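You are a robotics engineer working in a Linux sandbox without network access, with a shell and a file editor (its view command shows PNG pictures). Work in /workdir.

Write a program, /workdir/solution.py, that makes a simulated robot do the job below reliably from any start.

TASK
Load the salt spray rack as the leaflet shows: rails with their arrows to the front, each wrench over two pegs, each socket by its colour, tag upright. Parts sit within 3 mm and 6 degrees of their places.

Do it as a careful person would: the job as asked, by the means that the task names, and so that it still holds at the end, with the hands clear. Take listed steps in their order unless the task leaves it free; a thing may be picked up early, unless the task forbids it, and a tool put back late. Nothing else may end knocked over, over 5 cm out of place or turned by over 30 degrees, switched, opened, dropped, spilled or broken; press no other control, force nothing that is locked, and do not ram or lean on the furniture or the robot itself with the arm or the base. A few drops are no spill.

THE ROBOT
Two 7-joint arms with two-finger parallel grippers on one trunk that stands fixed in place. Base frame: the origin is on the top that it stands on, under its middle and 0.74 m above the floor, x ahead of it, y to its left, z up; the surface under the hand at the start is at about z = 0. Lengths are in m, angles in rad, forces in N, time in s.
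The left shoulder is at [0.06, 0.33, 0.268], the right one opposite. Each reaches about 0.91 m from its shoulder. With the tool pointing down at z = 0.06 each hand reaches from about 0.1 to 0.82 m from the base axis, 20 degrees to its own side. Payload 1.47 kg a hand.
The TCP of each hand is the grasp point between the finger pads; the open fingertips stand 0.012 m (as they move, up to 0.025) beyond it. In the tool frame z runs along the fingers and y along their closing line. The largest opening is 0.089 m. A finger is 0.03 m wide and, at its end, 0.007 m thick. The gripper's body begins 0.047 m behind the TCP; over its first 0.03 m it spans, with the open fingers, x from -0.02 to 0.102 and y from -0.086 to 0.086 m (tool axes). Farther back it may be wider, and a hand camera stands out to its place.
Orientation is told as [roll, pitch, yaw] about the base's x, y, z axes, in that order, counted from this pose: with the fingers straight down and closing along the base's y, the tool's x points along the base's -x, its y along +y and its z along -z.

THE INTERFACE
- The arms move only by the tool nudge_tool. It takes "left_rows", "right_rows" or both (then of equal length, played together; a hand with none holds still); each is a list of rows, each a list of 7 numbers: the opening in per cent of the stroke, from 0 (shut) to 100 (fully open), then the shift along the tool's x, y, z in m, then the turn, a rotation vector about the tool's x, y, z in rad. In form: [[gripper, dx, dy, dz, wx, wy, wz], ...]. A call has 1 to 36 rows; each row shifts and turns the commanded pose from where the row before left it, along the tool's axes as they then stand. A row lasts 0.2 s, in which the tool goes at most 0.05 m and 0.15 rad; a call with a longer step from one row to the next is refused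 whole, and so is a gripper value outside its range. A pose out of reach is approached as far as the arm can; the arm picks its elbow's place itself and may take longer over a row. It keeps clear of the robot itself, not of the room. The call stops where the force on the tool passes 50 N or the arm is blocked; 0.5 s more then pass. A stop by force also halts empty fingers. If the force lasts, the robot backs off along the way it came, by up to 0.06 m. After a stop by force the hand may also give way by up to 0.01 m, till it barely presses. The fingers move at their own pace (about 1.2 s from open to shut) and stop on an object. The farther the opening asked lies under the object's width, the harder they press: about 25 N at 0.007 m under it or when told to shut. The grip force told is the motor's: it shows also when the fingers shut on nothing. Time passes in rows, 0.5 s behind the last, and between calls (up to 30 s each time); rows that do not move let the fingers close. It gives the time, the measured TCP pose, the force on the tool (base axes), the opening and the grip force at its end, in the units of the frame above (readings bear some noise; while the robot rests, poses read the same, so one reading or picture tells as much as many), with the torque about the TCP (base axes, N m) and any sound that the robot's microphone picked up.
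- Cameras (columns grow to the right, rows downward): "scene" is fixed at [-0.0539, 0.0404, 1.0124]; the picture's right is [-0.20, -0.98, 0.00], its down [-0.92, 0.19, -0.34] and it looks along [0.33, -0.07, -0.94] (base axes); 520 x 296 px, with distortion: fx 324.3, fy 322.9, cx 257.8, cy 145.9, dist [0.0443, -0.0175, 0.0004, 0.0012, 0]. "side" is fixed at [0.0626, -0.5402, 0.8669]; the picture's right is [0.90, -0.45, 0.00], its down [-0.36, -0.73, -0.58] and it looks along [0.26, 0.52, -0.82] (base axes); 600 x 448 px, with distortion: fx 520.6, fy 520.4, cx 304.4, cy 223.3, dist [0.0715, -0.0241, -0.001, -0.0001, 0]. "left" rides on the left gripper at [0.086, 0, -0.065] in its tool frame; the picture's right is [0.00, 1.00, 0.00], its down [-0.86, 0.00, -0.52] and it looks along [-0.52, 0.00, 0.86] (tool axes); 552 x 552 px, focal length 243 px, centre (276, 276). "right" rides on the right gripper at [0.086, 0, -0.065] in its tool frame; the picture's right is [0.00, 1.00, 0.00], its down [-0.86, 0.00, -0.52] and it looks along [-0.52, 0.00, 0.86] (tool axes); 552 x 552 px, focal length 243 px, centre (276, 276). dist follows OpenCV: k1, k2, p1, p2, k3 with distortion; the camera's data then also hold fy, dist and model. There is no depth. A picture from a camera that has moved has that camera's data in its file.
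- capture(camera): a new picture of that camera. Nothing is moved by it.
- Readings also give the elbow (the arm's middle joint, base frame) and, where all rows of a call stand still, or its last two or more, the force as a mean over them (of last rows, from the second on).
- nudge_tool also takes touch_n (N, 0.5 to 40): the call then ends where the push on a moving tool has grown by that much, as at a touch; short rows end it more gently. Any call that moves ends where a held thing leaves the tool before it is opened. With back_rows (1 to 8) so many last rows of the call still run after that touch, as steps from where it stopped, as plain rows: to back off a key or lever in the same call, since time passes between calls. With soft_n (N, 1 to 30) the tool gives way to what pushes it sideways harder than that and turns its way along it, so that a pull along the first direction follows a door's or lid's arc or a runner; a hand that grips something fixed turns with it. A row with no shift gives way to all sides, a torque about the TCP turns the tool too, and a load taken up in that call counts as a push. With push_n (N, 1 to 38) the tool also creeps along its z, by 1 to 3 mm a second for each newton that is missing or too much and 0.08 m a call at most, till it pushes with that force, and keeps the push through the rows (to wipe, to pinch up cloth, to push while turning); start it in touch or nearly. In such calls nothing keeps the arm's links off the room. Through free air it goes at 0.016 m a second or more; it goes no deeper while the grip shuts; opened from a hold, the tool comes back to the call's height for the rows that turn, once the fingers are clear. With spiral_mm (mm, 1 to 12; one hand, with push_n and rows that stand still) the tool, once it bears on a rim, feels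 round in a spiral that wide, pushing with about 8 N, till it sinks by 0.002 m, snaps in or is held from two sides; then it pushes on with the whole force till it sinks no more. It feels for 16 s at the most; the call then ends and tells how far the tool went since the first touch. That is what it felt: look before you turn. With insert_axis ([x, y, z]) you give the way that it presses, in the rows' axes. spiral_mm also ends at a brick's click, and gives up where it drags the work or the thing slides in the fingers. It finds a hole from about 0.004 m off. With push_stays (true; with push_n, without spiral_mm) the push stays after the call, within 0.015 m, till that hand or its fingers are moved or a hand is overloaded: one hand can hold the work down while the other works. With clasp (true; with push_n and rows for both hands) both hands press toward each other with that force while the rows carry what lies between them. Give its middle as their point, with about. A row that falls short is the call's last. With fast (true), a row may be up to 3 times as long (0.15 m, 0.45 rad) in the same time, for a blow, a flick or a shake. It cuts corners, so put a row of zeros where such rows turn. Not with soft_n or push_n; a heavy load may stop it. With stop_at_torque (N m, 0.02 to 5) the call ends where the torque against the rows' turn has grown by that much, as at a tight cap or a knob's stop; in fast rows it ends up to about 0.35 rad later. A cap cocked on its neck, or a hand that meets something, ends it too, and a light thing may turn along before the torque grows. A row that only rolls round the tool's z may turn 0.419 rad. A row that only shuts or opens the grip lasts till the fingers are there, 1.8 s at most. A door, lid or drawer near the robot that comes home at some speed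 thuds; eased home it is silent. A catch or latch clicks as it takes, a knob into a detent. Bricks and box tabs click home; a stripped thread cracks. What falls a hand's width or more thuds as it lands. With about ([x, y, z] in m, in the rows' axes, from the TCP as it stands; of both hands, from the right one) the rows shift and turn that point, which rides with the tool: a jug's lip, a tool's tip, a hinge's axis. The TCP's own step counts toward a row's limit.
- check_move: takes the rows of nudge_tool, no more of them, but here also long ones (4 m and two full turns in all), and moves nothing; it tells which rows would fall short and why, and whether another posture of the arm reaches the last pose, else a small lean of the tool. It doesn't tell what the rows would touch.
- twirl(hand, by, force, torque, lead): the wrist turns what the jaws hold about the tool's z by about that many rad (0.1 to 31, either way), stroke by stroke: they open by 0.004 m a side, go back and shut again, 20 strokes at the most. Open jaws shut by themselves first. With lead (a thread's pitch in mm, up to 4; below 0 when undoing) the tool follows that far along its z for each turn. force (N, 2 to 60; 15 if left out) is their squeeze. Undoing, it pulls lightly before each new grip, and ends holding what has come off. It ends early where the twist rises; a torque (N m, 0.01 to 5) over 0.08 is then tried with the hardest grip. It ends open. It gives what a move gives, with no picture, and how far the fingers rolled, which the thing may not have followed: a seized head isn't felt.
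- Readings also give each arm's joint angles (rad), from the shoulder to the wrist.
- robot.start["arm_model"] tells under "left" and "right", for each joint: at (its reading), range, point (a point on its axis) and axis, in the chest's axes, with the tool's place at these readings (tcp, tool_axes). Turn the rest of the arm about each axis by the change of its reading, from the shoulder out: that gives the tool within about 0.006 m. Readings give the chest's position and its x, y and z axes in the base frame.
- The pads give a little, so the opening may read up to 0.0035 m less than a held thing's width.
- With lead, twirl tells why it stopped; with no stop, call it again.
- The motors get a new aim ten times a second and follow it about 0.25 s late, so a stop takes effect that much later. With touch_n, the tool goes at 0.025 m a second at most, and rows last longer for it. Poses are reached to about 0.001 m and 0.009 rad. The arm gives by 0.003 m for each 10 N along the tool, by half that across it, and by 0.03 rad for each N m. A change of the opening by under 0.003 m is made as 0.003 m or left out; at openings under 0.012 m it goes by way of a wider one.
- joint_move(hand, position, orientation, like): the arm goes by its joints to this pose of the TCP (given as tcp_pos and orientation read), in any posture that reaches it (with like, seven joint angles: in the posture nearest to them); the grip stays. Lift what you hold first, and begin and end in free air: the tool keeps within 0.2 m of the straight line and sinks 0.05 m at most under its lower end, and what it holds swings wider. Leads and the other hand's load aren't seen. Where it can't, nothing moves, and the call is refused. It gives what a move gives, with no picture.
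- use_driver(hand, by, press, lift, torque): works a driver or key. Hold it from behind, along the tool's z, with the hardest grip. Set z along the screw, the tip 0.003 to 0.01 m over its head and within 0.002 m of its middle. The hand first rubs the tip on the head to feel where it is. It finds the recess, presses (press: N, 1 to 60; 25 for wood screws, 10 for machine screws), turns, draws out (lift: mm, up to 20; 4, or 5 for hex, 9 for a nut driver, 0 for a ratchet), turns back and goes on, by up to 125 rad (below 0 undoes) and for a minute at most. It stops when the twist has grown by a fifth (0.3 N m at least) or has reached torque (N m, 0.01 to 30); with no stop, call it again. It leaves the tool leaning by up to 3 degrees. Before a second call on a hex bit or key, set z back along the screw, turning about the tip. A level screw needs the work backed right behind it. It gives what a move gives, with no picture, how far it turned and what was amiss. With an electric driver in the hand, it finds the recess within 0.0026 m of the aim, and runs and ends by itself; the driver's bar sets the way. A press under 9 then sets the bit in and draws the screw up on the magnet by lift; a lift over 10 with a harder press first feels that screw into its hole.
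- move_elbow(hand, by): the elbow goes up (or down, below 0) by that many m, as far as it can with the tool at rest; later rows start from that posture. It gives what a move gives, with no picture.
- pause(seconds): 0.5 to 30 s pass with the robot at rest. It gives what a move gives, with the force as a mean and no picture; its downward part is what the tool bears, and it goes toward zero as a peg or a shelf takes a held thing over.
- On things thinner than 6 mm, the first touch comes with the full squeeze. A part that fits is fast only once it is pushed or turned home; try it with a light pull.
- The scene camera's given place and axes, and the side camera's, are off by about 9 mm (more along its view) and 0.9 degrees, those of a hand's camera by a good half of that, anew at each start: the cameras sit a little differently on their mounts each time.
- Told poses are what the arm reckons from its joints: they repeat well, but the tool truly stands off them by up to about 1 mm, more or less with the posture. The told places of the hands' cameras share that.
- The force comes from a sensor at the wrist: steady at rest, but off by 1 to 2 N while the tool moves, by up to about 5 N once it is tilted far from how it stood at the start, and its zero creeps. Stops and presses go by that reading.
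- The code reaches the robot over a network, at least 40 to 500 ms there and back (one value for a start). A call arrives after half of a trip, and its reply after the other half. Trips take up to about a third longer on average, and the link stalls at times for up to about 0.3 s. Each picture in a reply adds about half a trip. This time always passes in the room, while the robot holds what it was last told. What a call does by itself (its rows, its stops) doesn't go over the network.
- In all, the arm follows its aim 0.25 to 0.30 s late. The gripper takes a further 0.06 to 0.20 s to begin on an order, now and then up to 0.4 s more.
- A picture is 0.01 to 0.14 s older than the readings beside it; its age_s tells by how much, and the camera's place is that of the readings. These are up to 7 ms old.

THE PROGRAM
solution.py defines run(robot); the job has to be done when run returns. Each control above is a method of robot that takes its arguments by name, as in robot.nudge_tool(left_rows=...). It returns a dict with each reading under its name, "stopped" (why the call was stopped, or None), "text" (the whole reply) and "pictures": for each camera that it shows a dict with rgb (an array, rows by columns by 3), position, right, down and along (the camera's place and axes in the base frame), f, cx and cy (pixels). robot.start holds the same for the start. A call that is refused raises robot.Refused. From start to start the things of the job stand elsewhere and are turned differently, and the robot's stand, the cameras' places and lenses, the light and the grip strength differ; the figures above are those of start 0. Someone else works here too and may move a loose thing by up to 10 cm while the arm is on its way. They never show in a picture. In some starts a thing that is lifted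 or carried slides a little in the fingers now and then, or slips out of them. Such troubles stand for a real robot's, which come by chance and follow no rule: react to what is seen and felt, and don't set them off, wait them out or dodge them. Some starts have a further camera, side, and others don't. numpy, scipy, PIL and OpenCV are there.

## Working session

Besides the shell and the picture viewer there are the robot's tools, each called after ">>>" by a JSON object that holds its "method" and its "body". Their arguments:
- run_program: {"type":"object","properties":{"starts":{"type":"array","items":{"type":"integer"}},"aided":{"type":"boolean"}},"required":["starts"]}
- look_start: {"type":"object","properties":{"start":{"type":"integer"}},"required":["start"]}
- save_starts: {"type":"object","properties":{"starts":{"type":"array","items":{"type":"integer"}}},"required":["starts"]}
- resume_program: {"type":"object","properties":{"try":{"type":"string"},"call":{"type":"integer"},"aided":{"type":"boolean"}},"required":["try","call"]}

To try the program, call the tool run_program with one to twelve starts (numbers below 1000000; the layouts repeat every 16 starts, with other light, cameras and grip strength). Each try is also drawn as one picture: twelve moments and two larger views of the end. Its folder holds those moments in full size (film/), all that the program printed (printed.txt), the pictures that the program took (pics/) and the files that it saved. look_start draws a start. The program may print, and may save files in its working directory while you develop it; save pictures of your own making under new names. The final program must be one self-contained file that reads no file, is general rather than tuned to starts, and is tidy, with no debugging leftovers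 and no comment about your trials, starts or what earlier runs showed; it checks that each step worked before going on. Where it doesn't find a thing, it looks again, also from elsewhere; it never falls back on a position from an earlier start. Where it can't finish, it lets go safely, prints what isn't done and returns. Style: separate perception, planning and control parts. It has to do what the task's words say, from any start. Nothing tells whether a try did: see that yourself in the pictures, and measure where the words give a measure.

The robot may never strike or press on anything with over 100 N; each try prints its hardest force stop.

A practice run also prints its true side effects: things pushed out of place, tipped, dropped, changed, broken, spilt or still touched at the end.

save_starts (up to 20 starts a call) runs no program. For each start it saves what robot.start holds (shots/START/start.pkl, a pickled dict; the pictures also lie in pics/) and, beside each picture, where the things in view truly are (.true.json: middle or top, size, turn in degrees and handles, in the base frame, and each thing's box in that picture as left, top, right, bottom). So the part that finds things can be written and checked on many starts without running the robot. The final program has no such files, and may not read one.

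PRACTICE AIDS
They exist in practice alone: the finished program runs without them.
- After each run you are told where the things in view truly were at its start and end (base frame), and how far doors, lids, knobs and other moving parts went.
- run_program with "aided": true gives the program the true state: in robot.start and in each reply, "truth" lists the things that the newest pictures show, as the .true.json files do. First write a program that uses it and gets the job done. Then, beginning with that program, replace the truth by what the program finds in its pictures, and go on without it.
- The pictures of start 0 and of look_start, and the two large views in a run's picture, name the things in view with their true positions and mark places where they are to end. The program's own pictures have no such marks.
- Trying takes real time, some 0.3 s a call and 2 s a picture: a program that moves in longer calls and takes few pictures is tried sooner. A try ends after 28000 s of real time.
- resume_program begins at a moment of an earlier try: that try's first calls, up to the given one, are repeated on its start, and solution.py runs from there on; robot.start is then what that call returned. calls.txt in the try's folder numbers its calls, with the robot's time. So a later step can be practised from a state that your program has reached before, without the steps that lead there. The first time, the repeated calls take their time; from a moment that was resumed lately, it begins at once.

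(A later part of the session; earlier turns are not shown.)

View /workdir/v/a.png

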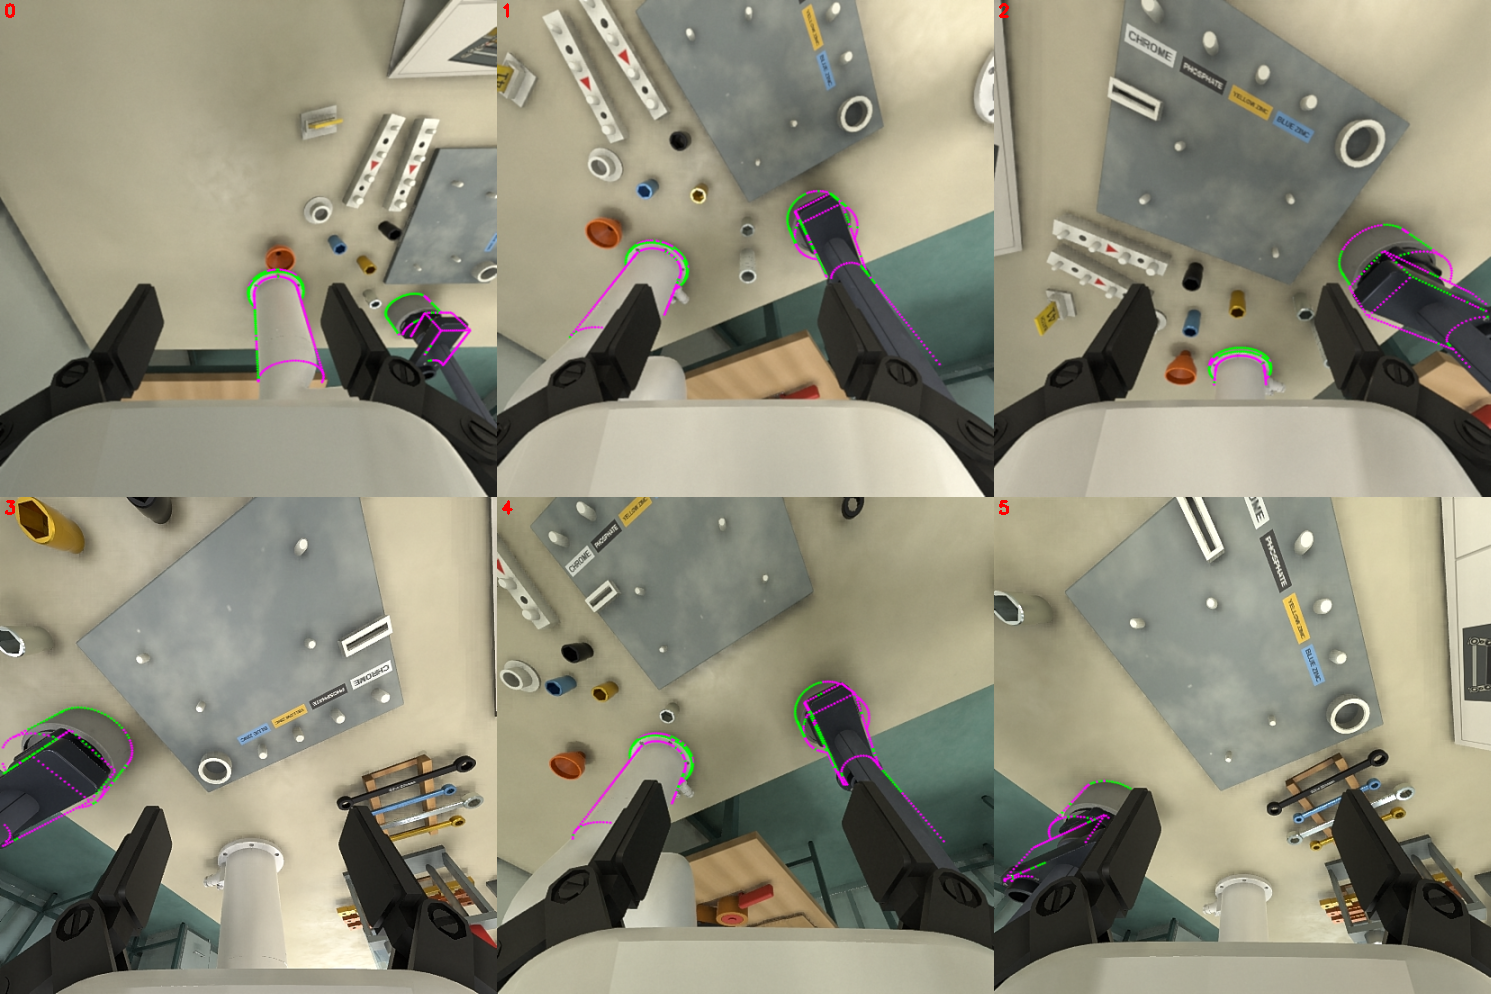

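View /workdir/v/b.png

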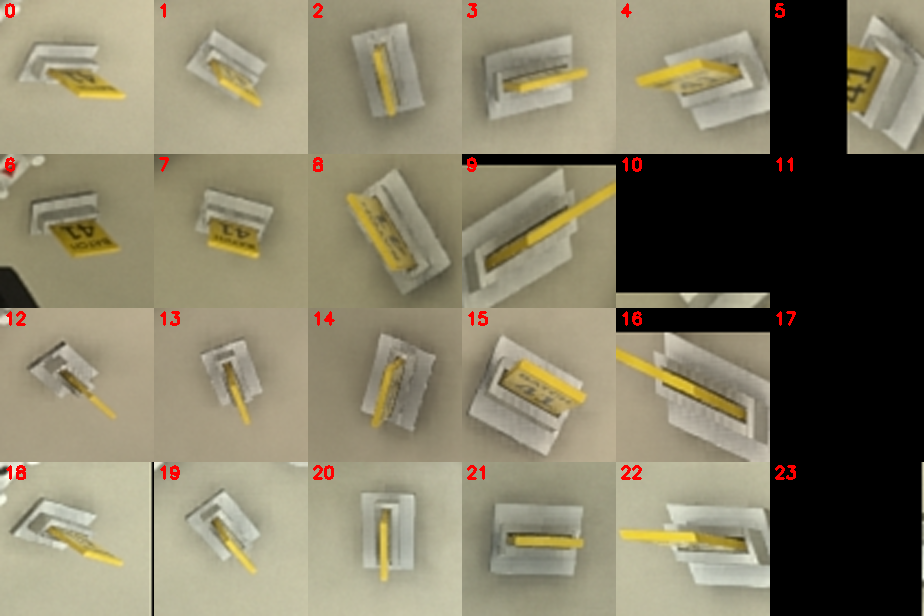

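```bash
cd /workdir; ls; ls src dev; wc -l src/* dev/*.py solution.py; cat src/00_head.py src/10_geom.py
```

```text
dev
pics
runs
shots
solution.py
src
start0
tab.py
tab2.py
v
dev:
cal.pkl
cal.py
col.py
det.py
kin0.py
lib.py
m_all.py
m_base.py
m_leaf.py
m_ring.py
m_wr.py
meas.py
mont.py
mot.py
ortho.py
par_all.pkl
par_base.pkl
par_wr.pkl
snap.py
sv.py

src:
00_head.py
10_geom.py
20_things.py
25_hand.py
30_view.py
35_search.py
   16 src/00_head.py
  211 src/10_geom.py
  147 src/20_things.py
   29 src/25_hand.py
  243 src/30_view.py
  115 src/35_search.py
   13 dev/cal.py
   29 dev/col.py
   14 dev/det.py
   16 dev/kin0.py
   40 dev/lib.py
   58 dev/m_all.py
   29 dev/m_base.py
   21 dev/m_leaf.py
   11 dev/m_ring.py
   53 dev/m_wr.py
   96 dev/meas.py
   10 dev/mont.py
   25 dev/mot.py
   13 dev/ortho.py
    9 dev/snap.py
    4 dev/sv.py
   85 solution.py
 1287 total
"""Loads the salt spray rack as its leaflet shows.

The file has four parts: geometry (poses and the shapes of the things), perception (finding
those shapes in the hand cameras' pictures), planning (grasps and arm postures) and control
(the moves, each one checked before the next).
"""
import itertools
from dataclasses import dataclass, field
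from functools import cached_property

import cv2
import numpy as np
from scipy.spatial.transform import Rotation

MM = 1e-3
DEG = np.pi / 180


# ======================================================================================
# Geometry: poses (4 x 4 matrices) and shapes
# ======================================================================================

def turn(rotvec):
    return cv2.Rodrigues(np.asarray(rotvec, float))[0]


def rotvec(rotation):
    return Rotation.from_matrix(rotation[:3, :3]).as_rotvec()


def pose(position=(0, 0, 0), rotation=None):
    matrix = np.eye(4)
    matrix[:3, 3] = position
    if rotation is not None:
        matrix[:3, :3] = rotation[:3, :3]
    return matrix


def flat_pose(x, y, z=0.0, yaw=0.0):
    return pose((x, y, z), turn((0, 0, yaw)))


def inverse(matrix):
    return pose(-matrix[:3, :3].T @ matrix[:3, 3], matrix[:3, :3].T)


def apply(matrix, points):
    return np.asarray(points) @ matrix[:3, :3].T + matrix[:3, 3]


def shifted(matrix, shift):
    return pose(matrix[:3, 3] + shift, matrix)


def raised(matrix, height):
    return shifted(matrix, (0, 0, height))


def unit(vectors):
    vectors = np.asarray(vectors, float)
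    return vectors / (np.linalg.norm(vectors, axis=-1, keepdims=True) + 1e-12)


def wrap(angle):
    return (angle + np.pi) % (2 * np.pi) - np.pi


def yaw_of(matrix):
    return np.arctan2(matrix[1, 0], matrix[0, 0])


def angle_between(a, b):
    return np.arccos(np.clip(unit(a) @ unit(b), -1, 1))


def distance(a, b):
    return np.linalg.norm(a[:3, 3] - b[:3, 3])


def between(a, b, share):
    return pose(a[:3, 3] + share * (b[:3, 3] - a[:3, 3]),
                a[:3, :3] @ turn(share * rotvec(inverse(a) @ b)))


class Shape:
    """A rigid thing: convex solids that hide and block, their painted skin, and their edges.

    It is built from measures in mm and kept in m. Round solids stand along the shape's z.
    """
    SIDES = 16

    def __init__(self, colour=None, spacing=2.5, grain=3.5):
        self.colour, self.spacing, self.grain = colour, spacing, grain
        self.points, self.tangents = np.zeros((0, 3)), np.zeros((0, 3))
        self.flanks = np.zeros((0, 6))      # x, y, z, radius, slope, side: outlines of round solids
        self.planes = np.zeros((0, self.SIDES + 2, 4))
        self.spheres = np.zeros((0, 4))
        self.corners = np.zeros((0, 3))
        self.skin, self.paint = np.zeros((0, 3)), np.zeros(0, object)

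    @cached_property
    def middle(self):
        return (self.corners.min(0) + self.corners.max(0)) / 2

    @cached_property
    def radius(self):
        return np.linalg.norm(self.corners - self.middle, axis=1).max()

    @staticmethod
    def steps(length, spacing, least=1):
        count = max(least, int(round(length / spacing)))
        return (np.arange(count) + 0.5) / count

    def edge(self, points, tangents):
        self.points = np.vstack([self.points, points * MM])
        self.tangents = np.vstack([self.tangents, np.broadcast_to(unit(tangents), points.shape)])

    def line(self, a, b):
        a, b = np.array(a, float), np.array(b, float)
        self.edge(a + self.steps(np.linalg.norm(b - a), self.spacing)[:, None] * (b - a), b - a)

    def outline(self, corners):
        for a, b in zip(corners, np.roll(corners, -1, axis=0)):
            self.line(a, b)

    def rectangle(self, x, y, z, width, depth):
        corners = np.array([(x + i * width / 2, y + j * depth / 2, z)
                            for i, j in ((-1, -1), (1, -1), (1, 1), (-1, 1))])
        self.outline(corners)
        return corners

    def circle(self, x, y, z, radius):
        angle = 2 * np.pi * self.steps(2 * np.pi * radius, self.spacing, 12)
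        cos, sin = np.cos(angle), np.sin(angle)
        self.edge(np.c_[x + radius * cos, y + radius * sin, z + 0 * cos], np.c_[-sin, cos, 0 * cos])

    def dots(self, points, colour):
        self.skin = np.vstack([self.skin, np.reshape(points, (-1, 3)) * MM])
        self.paint = np.r_[self.paint, [colour] * (len(self.skin) - len(self.paint))]

    def patch(self, corners, colour, grain=None):
        """Paints the face between four corners."""
        a, b, c, d = np.array(corners, float)
        across, along = (self.steps(np.linalg.norm(side), grain or self.grain) for side in (b - a, d - a))
        near, far = a + across[:, None] * (b - a), d + across[:, None] * (c - d)
        self.dots(near + along[:, None, None] * (far - near), colour)

    def hoop(self, x, y, z, radius, colour):
        """Paints a level circle."""
        angle = 2 * np.pi * self.steps(2 * np.pi * radius, self.grain)
        self.dots(np.c_[x + radius * np.cos(angle), y + radius * np.sin(angle), z + 0 * angle], colour)

    def scrape(self, x, y, z, width, depth):
        """Takes the paint off a level rectangle."""
        gone = (np.abs(self.skin / MM - (x, y, z)) < (width / 2, depth / 2, 0.7)).all(1)
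        self.paint[gone] = None

    def solid(self, foot, top):
        """Adds the convex solid between two level, counter-clockwise polygons."""
        foot, top = np.array(foot) * MM, np.array(top) * MM
        normals = unit(np.cross(np.roll(foot, -1, axis=0) - foot, top - foot))
        planes = np.tile([0, 0, 1, -top[0, 2]], (self.SIDES + 2, 1))
        planes[0] = 0, 0, -1, foot[0, 2]
        planes[2:2 + len(foot)] = np.c_[normals, -(normals * foot).sum(1)]
        corners = np.vstack([foot, top])
        middle = corners.mean(0)
        self.planes = np.concatenate([self.planes, planes[None]])
        self.spheres = np.vstack([self.spheres, [*middle, np.linalg.norm(corners - middle, axis=1).max()]])
        self.corners = np.vstack([self.corners, corners])

    def box(self, x, y, z0, z1, width, depth):
        foot, top = self.rectangle(x, y, z0, width, depth), self.rectangle(x, y, z1, width, depth)
        self.solid(foot, top)
        self.patch(top, self.colour)
        for k in range(4):
            self.line(foot[k], top[k])
            self.patch([foot[k - 1], foot[k], top[k], top[k - 1]], self.colour)

    def lathe(self, x, y, profile, bore=0.0, rims=(0, -1)):
        """Adds a round body from its (z, radius) profile; rims are the corners that show as edges."""
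        angle = 2 * np.pi * np.arange(self.SIDES) / self.SIDES
        rings = [np.c_[x + r * np.cos(angle), y + r * np.sin(angle), z + 0 * angle] for z, r in profile]
        for index in rims:
            self.circle(x, y, *profile[index])
        for (z0, r0), (z1, r1), foot, top in zip(profile, profile[1:], rings, rings[1:]):
            self.solid(foot, top)
            length = np.hypot(z1 - z0, r1 - r0)
            for t, side in itertools.product(self.steps(length, self.spacing), (-1, 1)):
                place = np.array([x, y, z0 + t * (z1 - z0), r0 + t * (r1 - r0)]) * MM
                self.flanks = np.vstack([self.flanks, [*place, (r1 - r0) / (z1 - z0), side]])
            for t in self.steps(length, self.grain):
                self.hoop(x, y, z0 + t * (z1 - z0), r0 + t * (r1 - r0), self.colour)
        height, radius = profile[-1]
        for t in self.steps(radius - bore, self.grain):
            self.hoop(x, y, height, bore + t * (radius - bore), self.colour)

    def edges_from(self, eye):
        """Edge points and their directions for an eye in the shape's frame, hidden ones included."""
        x, y, z, radius, slope, side = self.flanks.T
        reach = (radius + slope * (eye[2] - z)) / (np.hypot(eye[0] - x, eye[1] - y) + 1e-9)
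        angle = np.arctan2(eye[1] - y, eye[0] - x) + side * np.arccos(np.clip(reach, -1, 1))
        cos, sin = np.cos(angle), np.sin(angle)
        points = np.vstack([self.points, np.c_[x + radius * cos, y + radius * sin, z]])
        tangents = np.vstack([self.tangents, unit(np.c_[slope * cos, slope * sin, 1 + 0 * cos])])
        return points, tangents, np.r_[np.ones(len(self.points), bool), np.abs(reach) < 1]

    def hides(self, points, eye, margin=-0.25 * MM):
        """Which points the solids, grown by the margin, hide from the eye (all in the shape's frame)."""
        rays = eye - points
        offsets = self.spheres[None, :, :3] - points[:, None]
        along = np.clip(np.einsum('psk,pk->ps', offsets, rays) / (rays ** 2).sum(1)[:, None], 0, 1)
        miss = np.linalg.norm(offsets - along[..., None] * rays[:, None], axis=2)
        point, solid = np.nonzero(miss < self.spheres[:, 3] + 2 * max(margin, 0))
        planes = self.planes[solid]
        near = np.einsum('nfk,nk->nf', planes[..., :3], points[point]) + planes[..., 3] - margin
        far = planes[..., :3] @ eye + planes[..., 3] - margin
        crossing = near / np.where(near == far, 1e-12, near - far)
        enter = np.where(near > 0, np.where(far > 0, 2.0, crossing), 0.0).max(1)
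        leave = np.where((far > 0) & (near <= 0), crossing, 1.0).min(1)
        hidden = np.zeros(len(points), bool)
        hidden[point[enter < leave]] = True
        return hidden

    def clearance(self, points):
        """How far each point (in the shape's frame) lies outside the solids, at the least."""
        depths = points @ self.planes[..., :3].reshape(-1, 3).T + self.planes[..., 3].ravel()
        return depths.reshape(len(points), *self.planes.shape[:2]).max(2).min(1)
```

```bash
cd /workdir; cat src/20_things.py src/25_hand.py
```

```text
# ======================================================================================
# The things of the job (measures in mm) and their places on the rack
# ======================================================================================

COLOURS = ('silver', 'black', 'gold', 'blue')           # of the sockets and the wrenches
PLATE = 14.0                                            # height of the rack's plate
SOCKET_PEGS = [(-112.0 + 48 * k, 85.2) for k in range(4)]
LABEL_Y = 63.3
RING, SLOT = (98.2, 78.3), (-113.3, 20.1)
RAIL_PLACE, RAIL_SPLAY = (75.2, -35.55), 15.9 * DEG     # of the right rail; the left one mirrors it
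RAIL_PEGS = {'blue': (54.7, 3.35), 'gold': (18.25, 4.43), 'black': (-18.2, 5.5), 'silver': (-54.6, 6.55)}
# Half the length between the rings, their outer radius and thickness, both bores, the shaft's width.
WRENCHES = {'blue': (60.1, 8.2, 7.4, (4.3, 4.85), 7.5), 'gold': (70.1, 9.7, 8.0, (5.35, 5.9), 9.0),
            'black': (80.2, 11.2, 8.6, (6.45, 7.05), 10.3), 'silver': (90.1, 12.7, 9.2, (7.65, 8.15), 11.6)}


def peg(shape, x, y, z0, z1, radius):
    shape.lathe(x, y, [(z0, radius), (z1 - 2, radius), (z1, radius - 1.15)])


def rack_shape():
    shape = Shape('slate', spacing=3.5, grain=7)
    shape.box(0, 0, 0, 13.6, 275.3, 231.6)
    shape.colour, shape.spacing, shape.grain = 'white', 2.0, 3.0
    for (x, y), colour in zip(SOCKET_PEGS, ('white', 'black', 'gold', 'blue')):
        peg(shape, x, y, PLATE, 34, 5.5)
        shape.scrape(x, LABEL_Y, PLATE, 44, 14)
        shape.patch(shape.rectangle(x, LABEL_Y, 14.3, 42, 12), colour, 4)
    for side, (x, y) in itertools.product((-1, 1), ((65.2, -0.45), (85.2, -70.65))):
        peg(shape, side * x, y, PLATE, 30, 4.0)
    shape.lathe(*RING, [(PLATE, 21), (30, 21)], bore=16.7)
    shape.circle(*RING, 30, 16.7)
    shape.box(*SLOT, PLATE, 26, 44, 16)
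    shape.rectangle(*SLOT, 26, 38.1, 7.3)
    shape.scrape(*SLOT, 26, 39, 8)
    return shape


def rail_shape():
    shape = Shape('white')
    shape.box(0, 0, 0, 22, 22, 140)
    for y, radius in RAIL_PEGS.values():
        peg(shape, 0, y, 22, 36, radius)
    for y in (-36.45, 36.45):
        shape.scrape(0, y, 22, 11, 11)
        shape.circle(0, y, 22, 4.43)
    shape.scrape(0, 0, 22, 16, 17)
    shape.outline([(0, -7.7, 22), (7.2, 7.45, 22), (-7.2, 7.45, 22)])
    shape.patch([(-5.5, 6.5, 22), (5.5, 6.5, 22), (0, -5, 22), (0, -5, 22)], 'red', 2)
    return shape


def wrench_shape(colour):
    half, radius, thickness, bores, width = WRENCHES[colour]
    shape = Shape(colour, spacing=1.5, grain=3)
    for side, bore in zip((-1, 1), bores):
        shape.lathe(side * half, 0, [(-thickness / 2, radius - 0.2), (thickness / 2, radius - 0.3)], bore)
        shape.circle(side * half, 0, thickness / 2, bore)
    shape.spacing = 4.0
    shape.box(0, 0, -2.5, 2.5, 2 * (half - radius + 1), width)
    return shape


def socket_shape(colour):
    shape = Shape(colour, spacing=1.5, grain=3)
    shape.lathe(0, 0, [(0, 11.2), (15, 11.2), (18, 12.7), (37.3, 12.7), (38, 12.1)], bore=10.7)
    return shape


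def tag_shape():
    shape = Shape('gold', spacing=1.5, grain=3)
    shape.box(0, 0, 0, 46, 36, 4)
    return shape


def tube_shape():
    shape = Shape('white', spacing=2.0)
    shape.lathe(0, 0, [(0, 15), (75, 15)], bore=11.85)
    shape.circle(0, 0, 75, 11.85)
    return shape


def funnel_shape():
    shape = Shape('orange', spacing=2.0)
    shape.lathe(0, 0, [(0, 9.5), (1.5, 11), (15, 11)], bore=11, rims=(0,))
    shape.lathe(0, 0, [(15, 17.7), (20, 17.7), (34, 28), (46, 28)], bore=25.4, rims=(-1,))
    shape.circle(0, 0, 46, 25.4)
    return shape


def tag_holder_shape():
    shape = Shape('white')
    shape.box(0, 0, 0, 5.7, 52, 36)
    shape.box(0, 0, 5.7, 18, 44, 16)
    return shape


def funnel_holder_shape():
    shape = Shape('white')
    shape.lathe(0, 0, [(0, 26), (5, 26)], bore=16)
    shape.lathe(0, 0, [(5, 16), (24, 16)], bore=11.9)
    shape.circle(0, 0, 24, 11.9)
    return shape


def wrench_rest_shape():
    shape = Shape('wood', spacing=3.5, grain=4)
    for side in (-1, 1):
        shape.box(0, side * 37.5, 0, 14, 170, 12)
        shape.box(side * 76, 0, 0, 7, 12, 63)
    return shape


def leaflet_shape():
    shape = Shape('white', spacing=10, grain=8)
    foot, top = ([(-210, y, z), (210, y, z), (210, 193, z), (-210, 193, z)] for y, z in ((0, 2), (186, 264)))
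    shape.solid(foot, top)
    face = np.array([foot[0], foot[1], top[1], top[0]], float)
    shape.outline(face)
    shape.outline(face + [(10, 7, 10), (-10, 7, 10), (-10, -28, -40), (10, -28, -40)])
    shape.patch(face, 'white')
    for side in (0, 1):
        shape.patch([foot[side], foot[3 - side], top[3 - side], top[side]], None)
    return shape


@dataclass(eq=False)
class Kind:
    """A sort of thing, with the turn about z after which it looks the same (0 if it is round)."""
    name: str
    shape: Shape
    period: float
    stand: float = 0.0                  # height of its frame where it is laid out


RACK = Kind('rack', rack_shape(), 2 * np.pi)
RAIL = Kind('rail', rail_shape(), 2 * np.pi)
WRENCH = {colour: Kind(f'{colour} wrench', wrench_shape(colour), np.pi, 16.5 * MM) for colour in COLOURS}
SOCKET = {colour: Kind(f'{colour} socket', socket_shape(colour), 0) for colour in COLOURS}
TAG = Kind('tag', tag_shape(), np.pi, 6 * MM)
TUBE = Kind('tube', tube_shape(), 0)
FUNNEL = Kind('funnel', funnel_shape(), 0)
LEAFLET = Kind('leaflet', leaflet_shape(), 2 * np.pi)
FIXTURES = [Kind('tag holder', tag_holder_shape(), np.pi), Kind('funnel holder', funnel_holder_shape(), 0),
            Kind('wrench rest', wrench_rest_shape(), np.pi)]


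# ======================================================================================
# The hand
# ======================================================================================

STROKE = 0.0889
DOWN = np.diag([-1.0, 1.0, -1.0])       # the tool's axes at roll, pitch and yaw 0


def tool_pose(position, yaw, lean=(0, 0, 0)):
    return pose(position, turn(lean) @ turn((0, 0, yaw)) @ DOWN)


def fingertip(gap):
    """How far the fingertips stand beyond the TCP: they swing forward as they close."""
    return np.sqrt(0.055 ** 2 - (gap / 2 - 0.009) ** 2) - 0.030


def hand_boxes(gap):
    """Lower and upper corners of the boxes that make up the hand, in the tool's frame."""
    y, z = gap / 2 / MM, fingertip(gap) / MM
    finger = [(15, 6.5, 0, 42), (8.5, 12.5, 7, 42), (15, 19, 34, 54), (15, 36, 46, 66), (18, 52, 57, 90)]
    boxes = [((-half, low, z - top), (half, high, z - bottom))
             for half, out, bottom, top in finger for low, high in ((y, y + out), (-y - out, -y))]
    boxes += [((-27, -54, -60), (27, 54, -45)), ((-38, -54, -170), (38, 54, -60)),
              ((-60, -25, -125), (-30, 25, -80)), ((30, -15, -105), (75, 15, -76)),
              ((71, -15, -105), (109, 15, -61))]
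    return np.array(boxes) * MM
```

```bash
cd /workdir; cat src/30_view.py src/35_search.py
```

```text
# ======================================================================================
# Perception 1: pictures, and shapes fitted to their edges
# ======================================================================================

# Each paint's ranges of warmth (red over blue), hue (green per warmth) and lightness.
# They are logarithms, counted from the colour of the table.
ANY = (-9, 9)
PAINTS = {'blue': ((-9, -0.27), ANY, ANY), 'gold': ((0.2, 9), (0.14, 0.8), ANY),
          'orange': ((0.33, 9), (-0.25, 0.1), ANY), 'wood': ((0.18, 0.62), (-0.1, 0.14), ANY),
          'red': ((0.25, 9), (-9, -0.28), ANY), 'black': ((-0.27, 0.18), ANY, (-9, -0.68)),
          'white': ((-0.19, -0.035), ANY, (-0.45, 9)), 'slate': ((-0.27, -0.11), ANY, (-0.6, 0.02)),
          'silver': ((-0.27, 0.09), ANY, (-0.65, 9))}


def within(values, low, high, softness):
    margin = np.minimum((values - low) / softness(low), (high - values) / softness(high))
    return np.clip(margin + 0.5, 0, 1)


def tones_of(image):
    """Warmth, greenness and lightness of each pixel."""
    red, green, blue = np.moveaxis(np.log(image + 8), -1, 0)
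    return np.stack([red - blue, green - (red + blue) / 2, (red + green + blue) / 3], -1)


@dataclass
class Camera:
    """What is learnt about a hand camera: how it truly sits on its mount, and its colour cast."""
    correction: np.ndarray = field(default_factory=pose)
    tints: list = field(default_factory=list)


class View:
    """One picture of a hand camera."""

    def __init__(self, picture, camera, tool, gap):
        self.camera, self.tool, self.gap = camera, tool, gap
        axes = np.c_[picture['right'], picture['down'], picture['along']]
        self.told = pose(picture['position'], Rotation.from_matrix(axes).as_matrix())
        self.focal, self.centre = picture['f'], np.array([picture['cx'], picture['cy']]) - 0.5
        self.image = cv2.GaussianBlur(np.asarray(picture['rgb'], np.float32), (0, 0), 0.7)
        self.mask_hand()
        steps = np.linalg.norm(self.image[:, 1:] - self.image[:, :-1], axis=2)
        self.noise = np.median(steps[self.free[:, 1:] > 0]) + 0.3
        self.paints = {}
        tones = tones_of(self.image[self.free > 0][::7])
        self.dull = tones[(np.abs(tones[:, 0] - 0.15) < 0.25) & (tones[:, 2] > 4.2)]
        if self.eye[2] > 0.3 and len(self.dull):
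            table = np.abs(self.dull[:, 0] - np.percentile(self.dull[:, 0], 72)) < 0.04
            camera.tints.append(np.median(self.dull[table, :2], axis=0))

    @property
    def pose(self):
        return self.told @ self.camera.correction

    @property
    def eye(self):
        return self.pose[:3, 3]

    @cached_property
    def tones(self):
        """The pixels' tones, counted from the table's: it is the warmest of the large dull surfaces."""
        tint = np.median(self.camera.tints, axis=0)
        table = np.abs(self.dull[:, 0] - tint[0]) < 0.04
        lightness = np.median(self.dull[table, 2]) if table.sum() > 500 else np.log(185)
        return tones_of(self.image) - np.float32([*tint, lightness])

    def paint(self, colour):
        """How well each pixel has that paint's colour, from 0 to 1."""
        if colour not in self.paints:
            warmth, green, light = np.moveaxis(self.tones, -1, 0)
            warmths, hues, lights = PAINTS[colour]
            self.paints[colour] = (within(warmth, *warmths, lambda bound: 0.03 + 0.3 * abs(bound))
                                   * within(green / np.maximum(warmth, 0.25), *hues, lambda bound: 0.1)
                                   * within(light, *lights, lambda bound: 0.15))
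        return self.paints[colour]

    def pixels(self, local):
        """Projects points given in the camera's frame."""
        return local[..., :2] / np.maximum(local[..., 2:], 1e-3) * self.focal + self.centre

    def project(self, points):
        return self.pixels(apply(inverse(self.pose), points))

    def mask_hand(self):
        """Marks the part of the picture that the hand's own fingers and body leave free."""
        self.free = np.zeros(self.image.shape[:2], np.uint8)
        self.free[3:-3, 3:-3] = 1
        to_camera = inverse(self.pose) @ self.tool
        for box in hand_boxes(self.gap)[:-4]:
            corners = apply(to_camera, list(itertools.product(*box.T)))
            hull = cv2.convexHull(self.pixels(corners).astype(np.int32))
            cv2.fillConvexPoly(self.free, hull, 0)
            cv2.polylines(self.free, [hull], True, 0, 5)

    def shows(self, points, blockers=()):
        """Which points lie in the free part of the picture, with none of the bodies before them."""
        column, row = np.clip(np.rint(self.project(points)), 0, len(self.free) - 1).astype(int).T
        shown = self.free[row, column] > 0
        for body in blockers:
            if shown.any() and body.near_sight(points[shown], self.eye):
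                local = inverse(body.pose)
                shown[shown] = ~body.shape.hides(apply(local, points[shown]), apply(local, self.eye), 0.4 * MM)
        return shown

    def crossings(self, pixels, normals, reach):
        """Offsets and strengths (0 to 1) of the edges that cross each normal within the reach."""
        offsets = np.arange(-reach - 1, reach + 1.1, 0.5)
        lines = pixels[:, None] + offsets[:, None] * normals[:, None]
        sideways = normals[:, None, ::-1] * (1, -1)
        left, middle, right = (sample(self.image, lines + k * sideways) for k in (-1, 0, 1))
        profile = (left + middle + right) / 3
        slope = np.linalg.norm(profile[:, 2:] - profile[:, :-2], axis=2)
        aslant = np.linalg.norm(left - right, axis=2)[:, 2:-2] / 2
        before, here, after = slope[:, :-2], slope[:, 1:-1], slope[:, 2:]
        peak = (here > before) & (here >= after) & (here > 1.5 * self.noise)
        offsets = offsets[2:-2] + 0.25 * (before - after) / np.where(peak, before - 2 * here + after, -1)
        strength = here ** 2 / (here ** 2 + (3 * self.noise) ** 2 + 4 * aslant ** 2)
        return np.where(peak, offsets, 0), np.where(peak, strength, 0)


def sample(image, pixels, interpolation=cv2.INTER_CUBIC):
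    pixels = np.asarray(pixels, np.float32)
    return cv2.remap(image, pixels[..., 0], pixels[..., 1], interpolation, borderMode=cv2.BORDER_REPLICATE)


@dataclass(eq=False)
class Body:
    """A shape at a place."""
    shape: Shape
    pose: np.ndarray

    def near_sight(self, points, eye):
        """Whether the body may stand between the eye and any of the points."""
        centre = apply(self.pose, self.shape.middle) - eye
        rays = points - eye
        along = np.clip(rays @ centre / (rays ** 2).sum(1), 0, 1)
        return np.linalg.norm(centre - along[:, None] * rays, axis=1).min() < self.shape.radius


class Match:
    """A body's visible edges in one view, with the picture's edges that lie near them."""

    def __init__(self, body, view, reach, blockers=()):
        self.view = view
        eye = apply(inverse(body.pose), view.eye)
        points, tangents, real = body.shape.edges_from(eye)
        real[real] = view.shows(apply(body.pose, points[real]), blockers)
        real[real] = ~body.shape.hides(points[real], eye)
        self.points = apply(body.pose, points[real])
        self.size = len(self.points)
        if not self.size:
            return
        local = apply(inverse(view.pose), self.points)
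        pixels = view.pixels(local)
        stride = view.project(apply(body.pose, points[real] + MM * tangents[real])) - pixels
        normals = unit(stride)[:, ::-1] * (1, -1)
        self.weight = np.minimum(1, np.linalg.norm(stride, axis=1) * body.shape.spacing / 2.5)
        self.offsets, self.strength = view.crossings(pixels, normals, reach)
        slope = np.c_[normals, -(normals * local[:, :2]).sum(1) / local[:, 2]] * view.focal / local[:, 2:]
        self.slope = slope @ view.pose[:3, :3].T

    def rates(self, frame):
        """Pixels that each edge point moves across its edge as the body shifts and turns in a frame."""
        slope = self.slope @ frame[:3, :3]
        return np.c_[slope, np.cross(apply(inverse(frame), self.points), slope)]

    def pull(self, moved, blur):
        """Where the picture's edges draw the points, once they have moved so far, and how firmly."""
        near = self.strength * np.exp(-0.5 * ((self.offsets - moved[:, None]) / blur) ** 2)
        total = near.sum(1)
        return (near * self.offsets).sum(1) / (total + 1e-9), self.weight * total / (total + 0.25)

    def support(self):
        """The summed strength of the picture's edges that lie on the body's."""
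        return self.weight @ (self.strength * np.exp(-0.5 * (self.offsets / 0.9) ** 2)).max(1)


def settle(matches, rates, slack, spent, reach):
    """The step of the unknowns that lays the matches on their edges, and the spread that is left.

    The unknowns are held within their slack, of which earlier steps have spent a part.
    """
    step, prior = np.zeros(len(slack)), np.diag(1 / np.square(slack))
    for blur in np.geomspace(reach / 1.7, max(reach / 4, 0.6), 7):
        normal, drive = prior.copy(), -prior @ spent
        for match, rate in zip(matches, rates):
            goal, weight = match.pull(rate @ step, blur)
            normal += rate.T @ (rate * weight[:, None]) / blur ** 2
            drive += rate.T @ (weight * goal) / blur ** 2
        step = np.linalg.solve(normal, drive)
    return step, np.linalg.inv(normal)


def stepped(step):
    return pose(step[:3], turn(step[3:]))


def slack_of(shift, tilt, lift=None, spin=None):
    """Slack in mm and degrees: level shift, tilt, rise and turn about z."""
    lift, spin = shift if lift is None else lift, tilt if spin is None else spin
    return np.maximum(np.r_[np.array([shift, shift, lift]) * MM, np.array([tilt, tilt, spin]) * DEG], 1e-6)


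def fit(body, views, slack, reaches=(4, 2.5, 2), blockers=(), axes=None):
    """The body, moved within the slack (along the given axes) to where the views show it."""
    spent = np.zeros(6)
    for reach in reaches:
        matches = [match for view in views if (match := Match(body, view, reach, blockers)).size]
        frame = pose(apply(body.pose, body.shape.middle), axes)
        step, _ = settle(matches, [match.rates(frame) for match in matches], slack, spent, reach)
        body = Body(body.shape, frame @ stepped(step) @ inverse(frame) @ body.pose)
        spent += step
    return body


def calibrate(bodies, views, reaches):
    """Moves the bodies on the table and corrects the cameras' mounts until all views agree."""
    cameras = list({id(view.camera): view.camera for view in views}.values())
    groups = [*bodies, *cameras, *views]
    slack = np.concatenate([slack_of(20, 0, 0, 5)] * len(bodies) + [slack_of(5, 0.6)] * len(cameras)
                           + [slack_of(0.06, 0.005)] * len(views))
    column = {id(group): slice(6 * k, 6 * k + 6) for k, group in enumerate(groups)}
    for reach in reaches:
        matches, rates = [], []
        for body, view in itertools.product(bodies, views):
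            match = Match(body, view, reach, [other for other in bodies if other is not body])
            if match.size:
                rate = np.zeros((match.size, len(slack)))
                rate[:, column[id(body)]] = match.rates(pose(body.pose[:3, 3]))
                rate[:, column[id(view)]] = rate[:, column[id(view.camera)]] = -match.rates(view.pose)
                matches.append(match)
                rates.append(rate)
        step, _ = settle(matches, rates, slack, 0 * slack, reach)
        for body in bodies:
            own = step[column[id(body)]]
            body.pose = pose(body.pose[:3, 3] + own[:3], turn(own[3:]) @ body.pose[:3, :3])
        for camera in cameras:
            camera.correction = camera.correction @ stepped(step[column[id(camera)]])
    for view in views:
        view.mask_hand()


# ======================================================================================
# Perception 2: searching the table for a thing
# ======================================================================================

class Mosaic:
    """The views laid over each other on a level grid. At a thing's own heights they agree on it."""

    def __init__(self, views, area, cell):
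        self.views, self.cell = views, cell
        self.origin = np.array(area[0], float)
        self.size = tuple(int(count) for count in (np.array(area[1]) - self.origin) / cell + 1)
        self.images = [cv2.GaussianBlur(view.image, (0, 0), 0.3 * cell * view.focal / view.eye[2])
                       for view in views]
        self.layers = {}

    def laid(self, view, image, height):
        corner = np.c_[(self.cell, 0, 0), (0, self.cell, 0), (*self.origin, height) - view.eye]
        lens = np.array([[view.focal, 0, view.centre[0]], [0, view.focal, view.centre[1]], [0, 0, 1]])
        return cv2.warpPerspective(image, lens @ view.pose[:3, :3].T @ corner, self.size,
                                   flags=cv2.INTER_LINEAR | cv2.WARP_INVERSE_MAP)

    def shares(self, height):
        """Each view's share in each cell: near views count most."""
        if (height, 'shares') not in self.layers:
            x, y = (self.origin[k] + self.cell * np.arange(self.size[k], dtype=np.float32) for k in (0, 1))
            weights = []
            for view in self.views:
                seen = cv2.erode(self.laid(view, view.free, height), None) * (view.eye[2] > height + 0.03)
                reach = (x - view.eye[0]) ** 2 + (y[:, None] - view.eye[1]) ** 2 + (height - view.eye[2]) ** 2
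                weights.append((seen / reach).astype(np.float32))
            self.layers[height, 'shares'] = np.array(weights) / (sum(weights) + 1.5)
        return self.layers[height, 'shares']

    def layer(self, height, colour=None):
        """A paint's colour at that height or, with none, the edges as doubled-angle vectors."""
        if (height, colour) not in self.layers:
            total = 0
            for view, image, share in zip(self.views, self.images, self.shares(height)):
                if colour:
                    total += share * self.laid(view, view.paint(colour), height)
                    continue
                flat = self.laid(view, image, height)
                dx, dy = (cv2.Sobel(flat, -1, *order, scale=1 / 8) for order in ((1, 0), (0, 1)))
                xx, yy, xy = (np.einsum('ijk,ijk->ij', *pair) for pair in ((dx, dx), (dy, dy), (dx, dy)))
                total += share / (xx + yy + 120) * np.array([xx - yy, 2 * xy])
            self.layers[height, colour] = total
        return self.layers[height, colour]

    def template(self, shape, rest):
        """What shows of a resting shape from above: (point, layer, weight, edge's angle) for each mark."""
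        eye = apply(inverse(rest), (0, 0, 50))
        points, tangents, real = shape.edges_from(eye)
        real &= ~shape.hides(points, eye) & (np.abs(tangents @ rest[2, :3]) < 0.9)
        groups = [(None, points[real], tangents[real] @ rest[:3, :3].T, 90)]
        colours = sorted(set(shape.paint) - {None})
        groups += [(colour, shape.skin[shape.paint == colour], None, 40 // len(colours)) for colour in colours]
        marks, step = [], 1.5 * self.cell
        for colour, points, tangents, count in groups:
            chosen = np.random.default_rng(0).permutation(len(points))[:count]
            for k, point in zip(chosen, apply(rest, points[chosen])):
                layer = self.layer(step * round(point[2] / step), colour)
                weight = (0.4 / len(colours) if colour else 1) / len(chosen)
                marks.append((point, layer, weight, None if colour else np.arctan2(*tangents[k, 1::-1])))
        return marks

    def places(self, shape, rest, yaws, count):
        """The most likely poses of a shape that rests in the given way, turned by one of the yaws."""
        marks = self.template(shape, rest)
        width, height = self.size
        best, best_yaw = np.full((height, width), -1, np.float32), np.zeros((height, width))
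        pad = int(max(np.linalg.norm(mark[0][:2]) for mark in marks) / self.cell) + 2
        for yaw in yaws:
            total, spin = np.zeros((height + 2 * pad, width + 2 * pad), np.float32), turn((0, 0, yaw))
            for point, layer, weight, angle in marks:
                column, row = pad - np.rint((spin @ point)[:2] / self.cell).astype(int)
                window = total[row:row + height, column:column + width]
                if angle is None:
                    cv2.scaleAdd(layer, weight, window, window)
                else:
                    cv2.scaleAdd(layer[0], -weight * np.cos(2 * (angle + yaw)), window, window)
                    cv2.scaleAdd(layer[1], -weight * np.sin(2 * (angle + yaw)), window, window)
            score = total[pad:-pad, pad:-pad]
            best_yaw[score > best] = yaw
            np.maximum(best, score, out=best)
        rows, columns = np.nonzero(best == cv2.dilate(best, np.ones((9, 9))))
        order = np.argsort(-best[rows, columns])[:count]
        return [(best[row, column], flat_pose(*self.origin + self.cell * np.array([column, row]), 0,
                                              best_yaw[row, column]) @ rest)
                for row, column in zip(rows[order], columns[order])]


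def likeness(body, views, blockers=()):
    """How well the views show the body's edges and its colours, each from 0 to 1."""
    shape, edges, colours = body.shape, np.array([0, 8.0]), {}
    step = max(1, len(shape.skin) // 400)
    skin, paint = shape.skin[::step], shape.paint[::step]
    for view in views:
        match = Match(body, view, 2, blockers)
        if not match.size:
            continue
        edges += match.support(), match.weight.sum()
        shown = view.shows(apply(body.pose, skin), blockers)
        shown[shown] = ~shape.hides(skin[shown], apply(inverse(body.pose), view.eye))
        for colour in set(paint[shown]) - {None}:
            pixels = view.project(apply(body.pose, skin[shown & (paint == colour)]))
            colours.setdefault(colour, []).extend(sample(view.paint(colour), [pixels], cv2.INTER_LINEAR)[0])
    return edges[0] / edges[1], np.mean([np.mean(values) for values in colours.values()] or [0])


def yaws_of(shape, period, cell):
    """Yaws so close together that no point of the shape moves by over two cells between them."""
    reach = np.linalg.norm(shape.corners[:, :2], axis=1).max()
    return np.linspace(0, period, int(period * reach / (2 * cell)) + 1, endpoint=False)
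```

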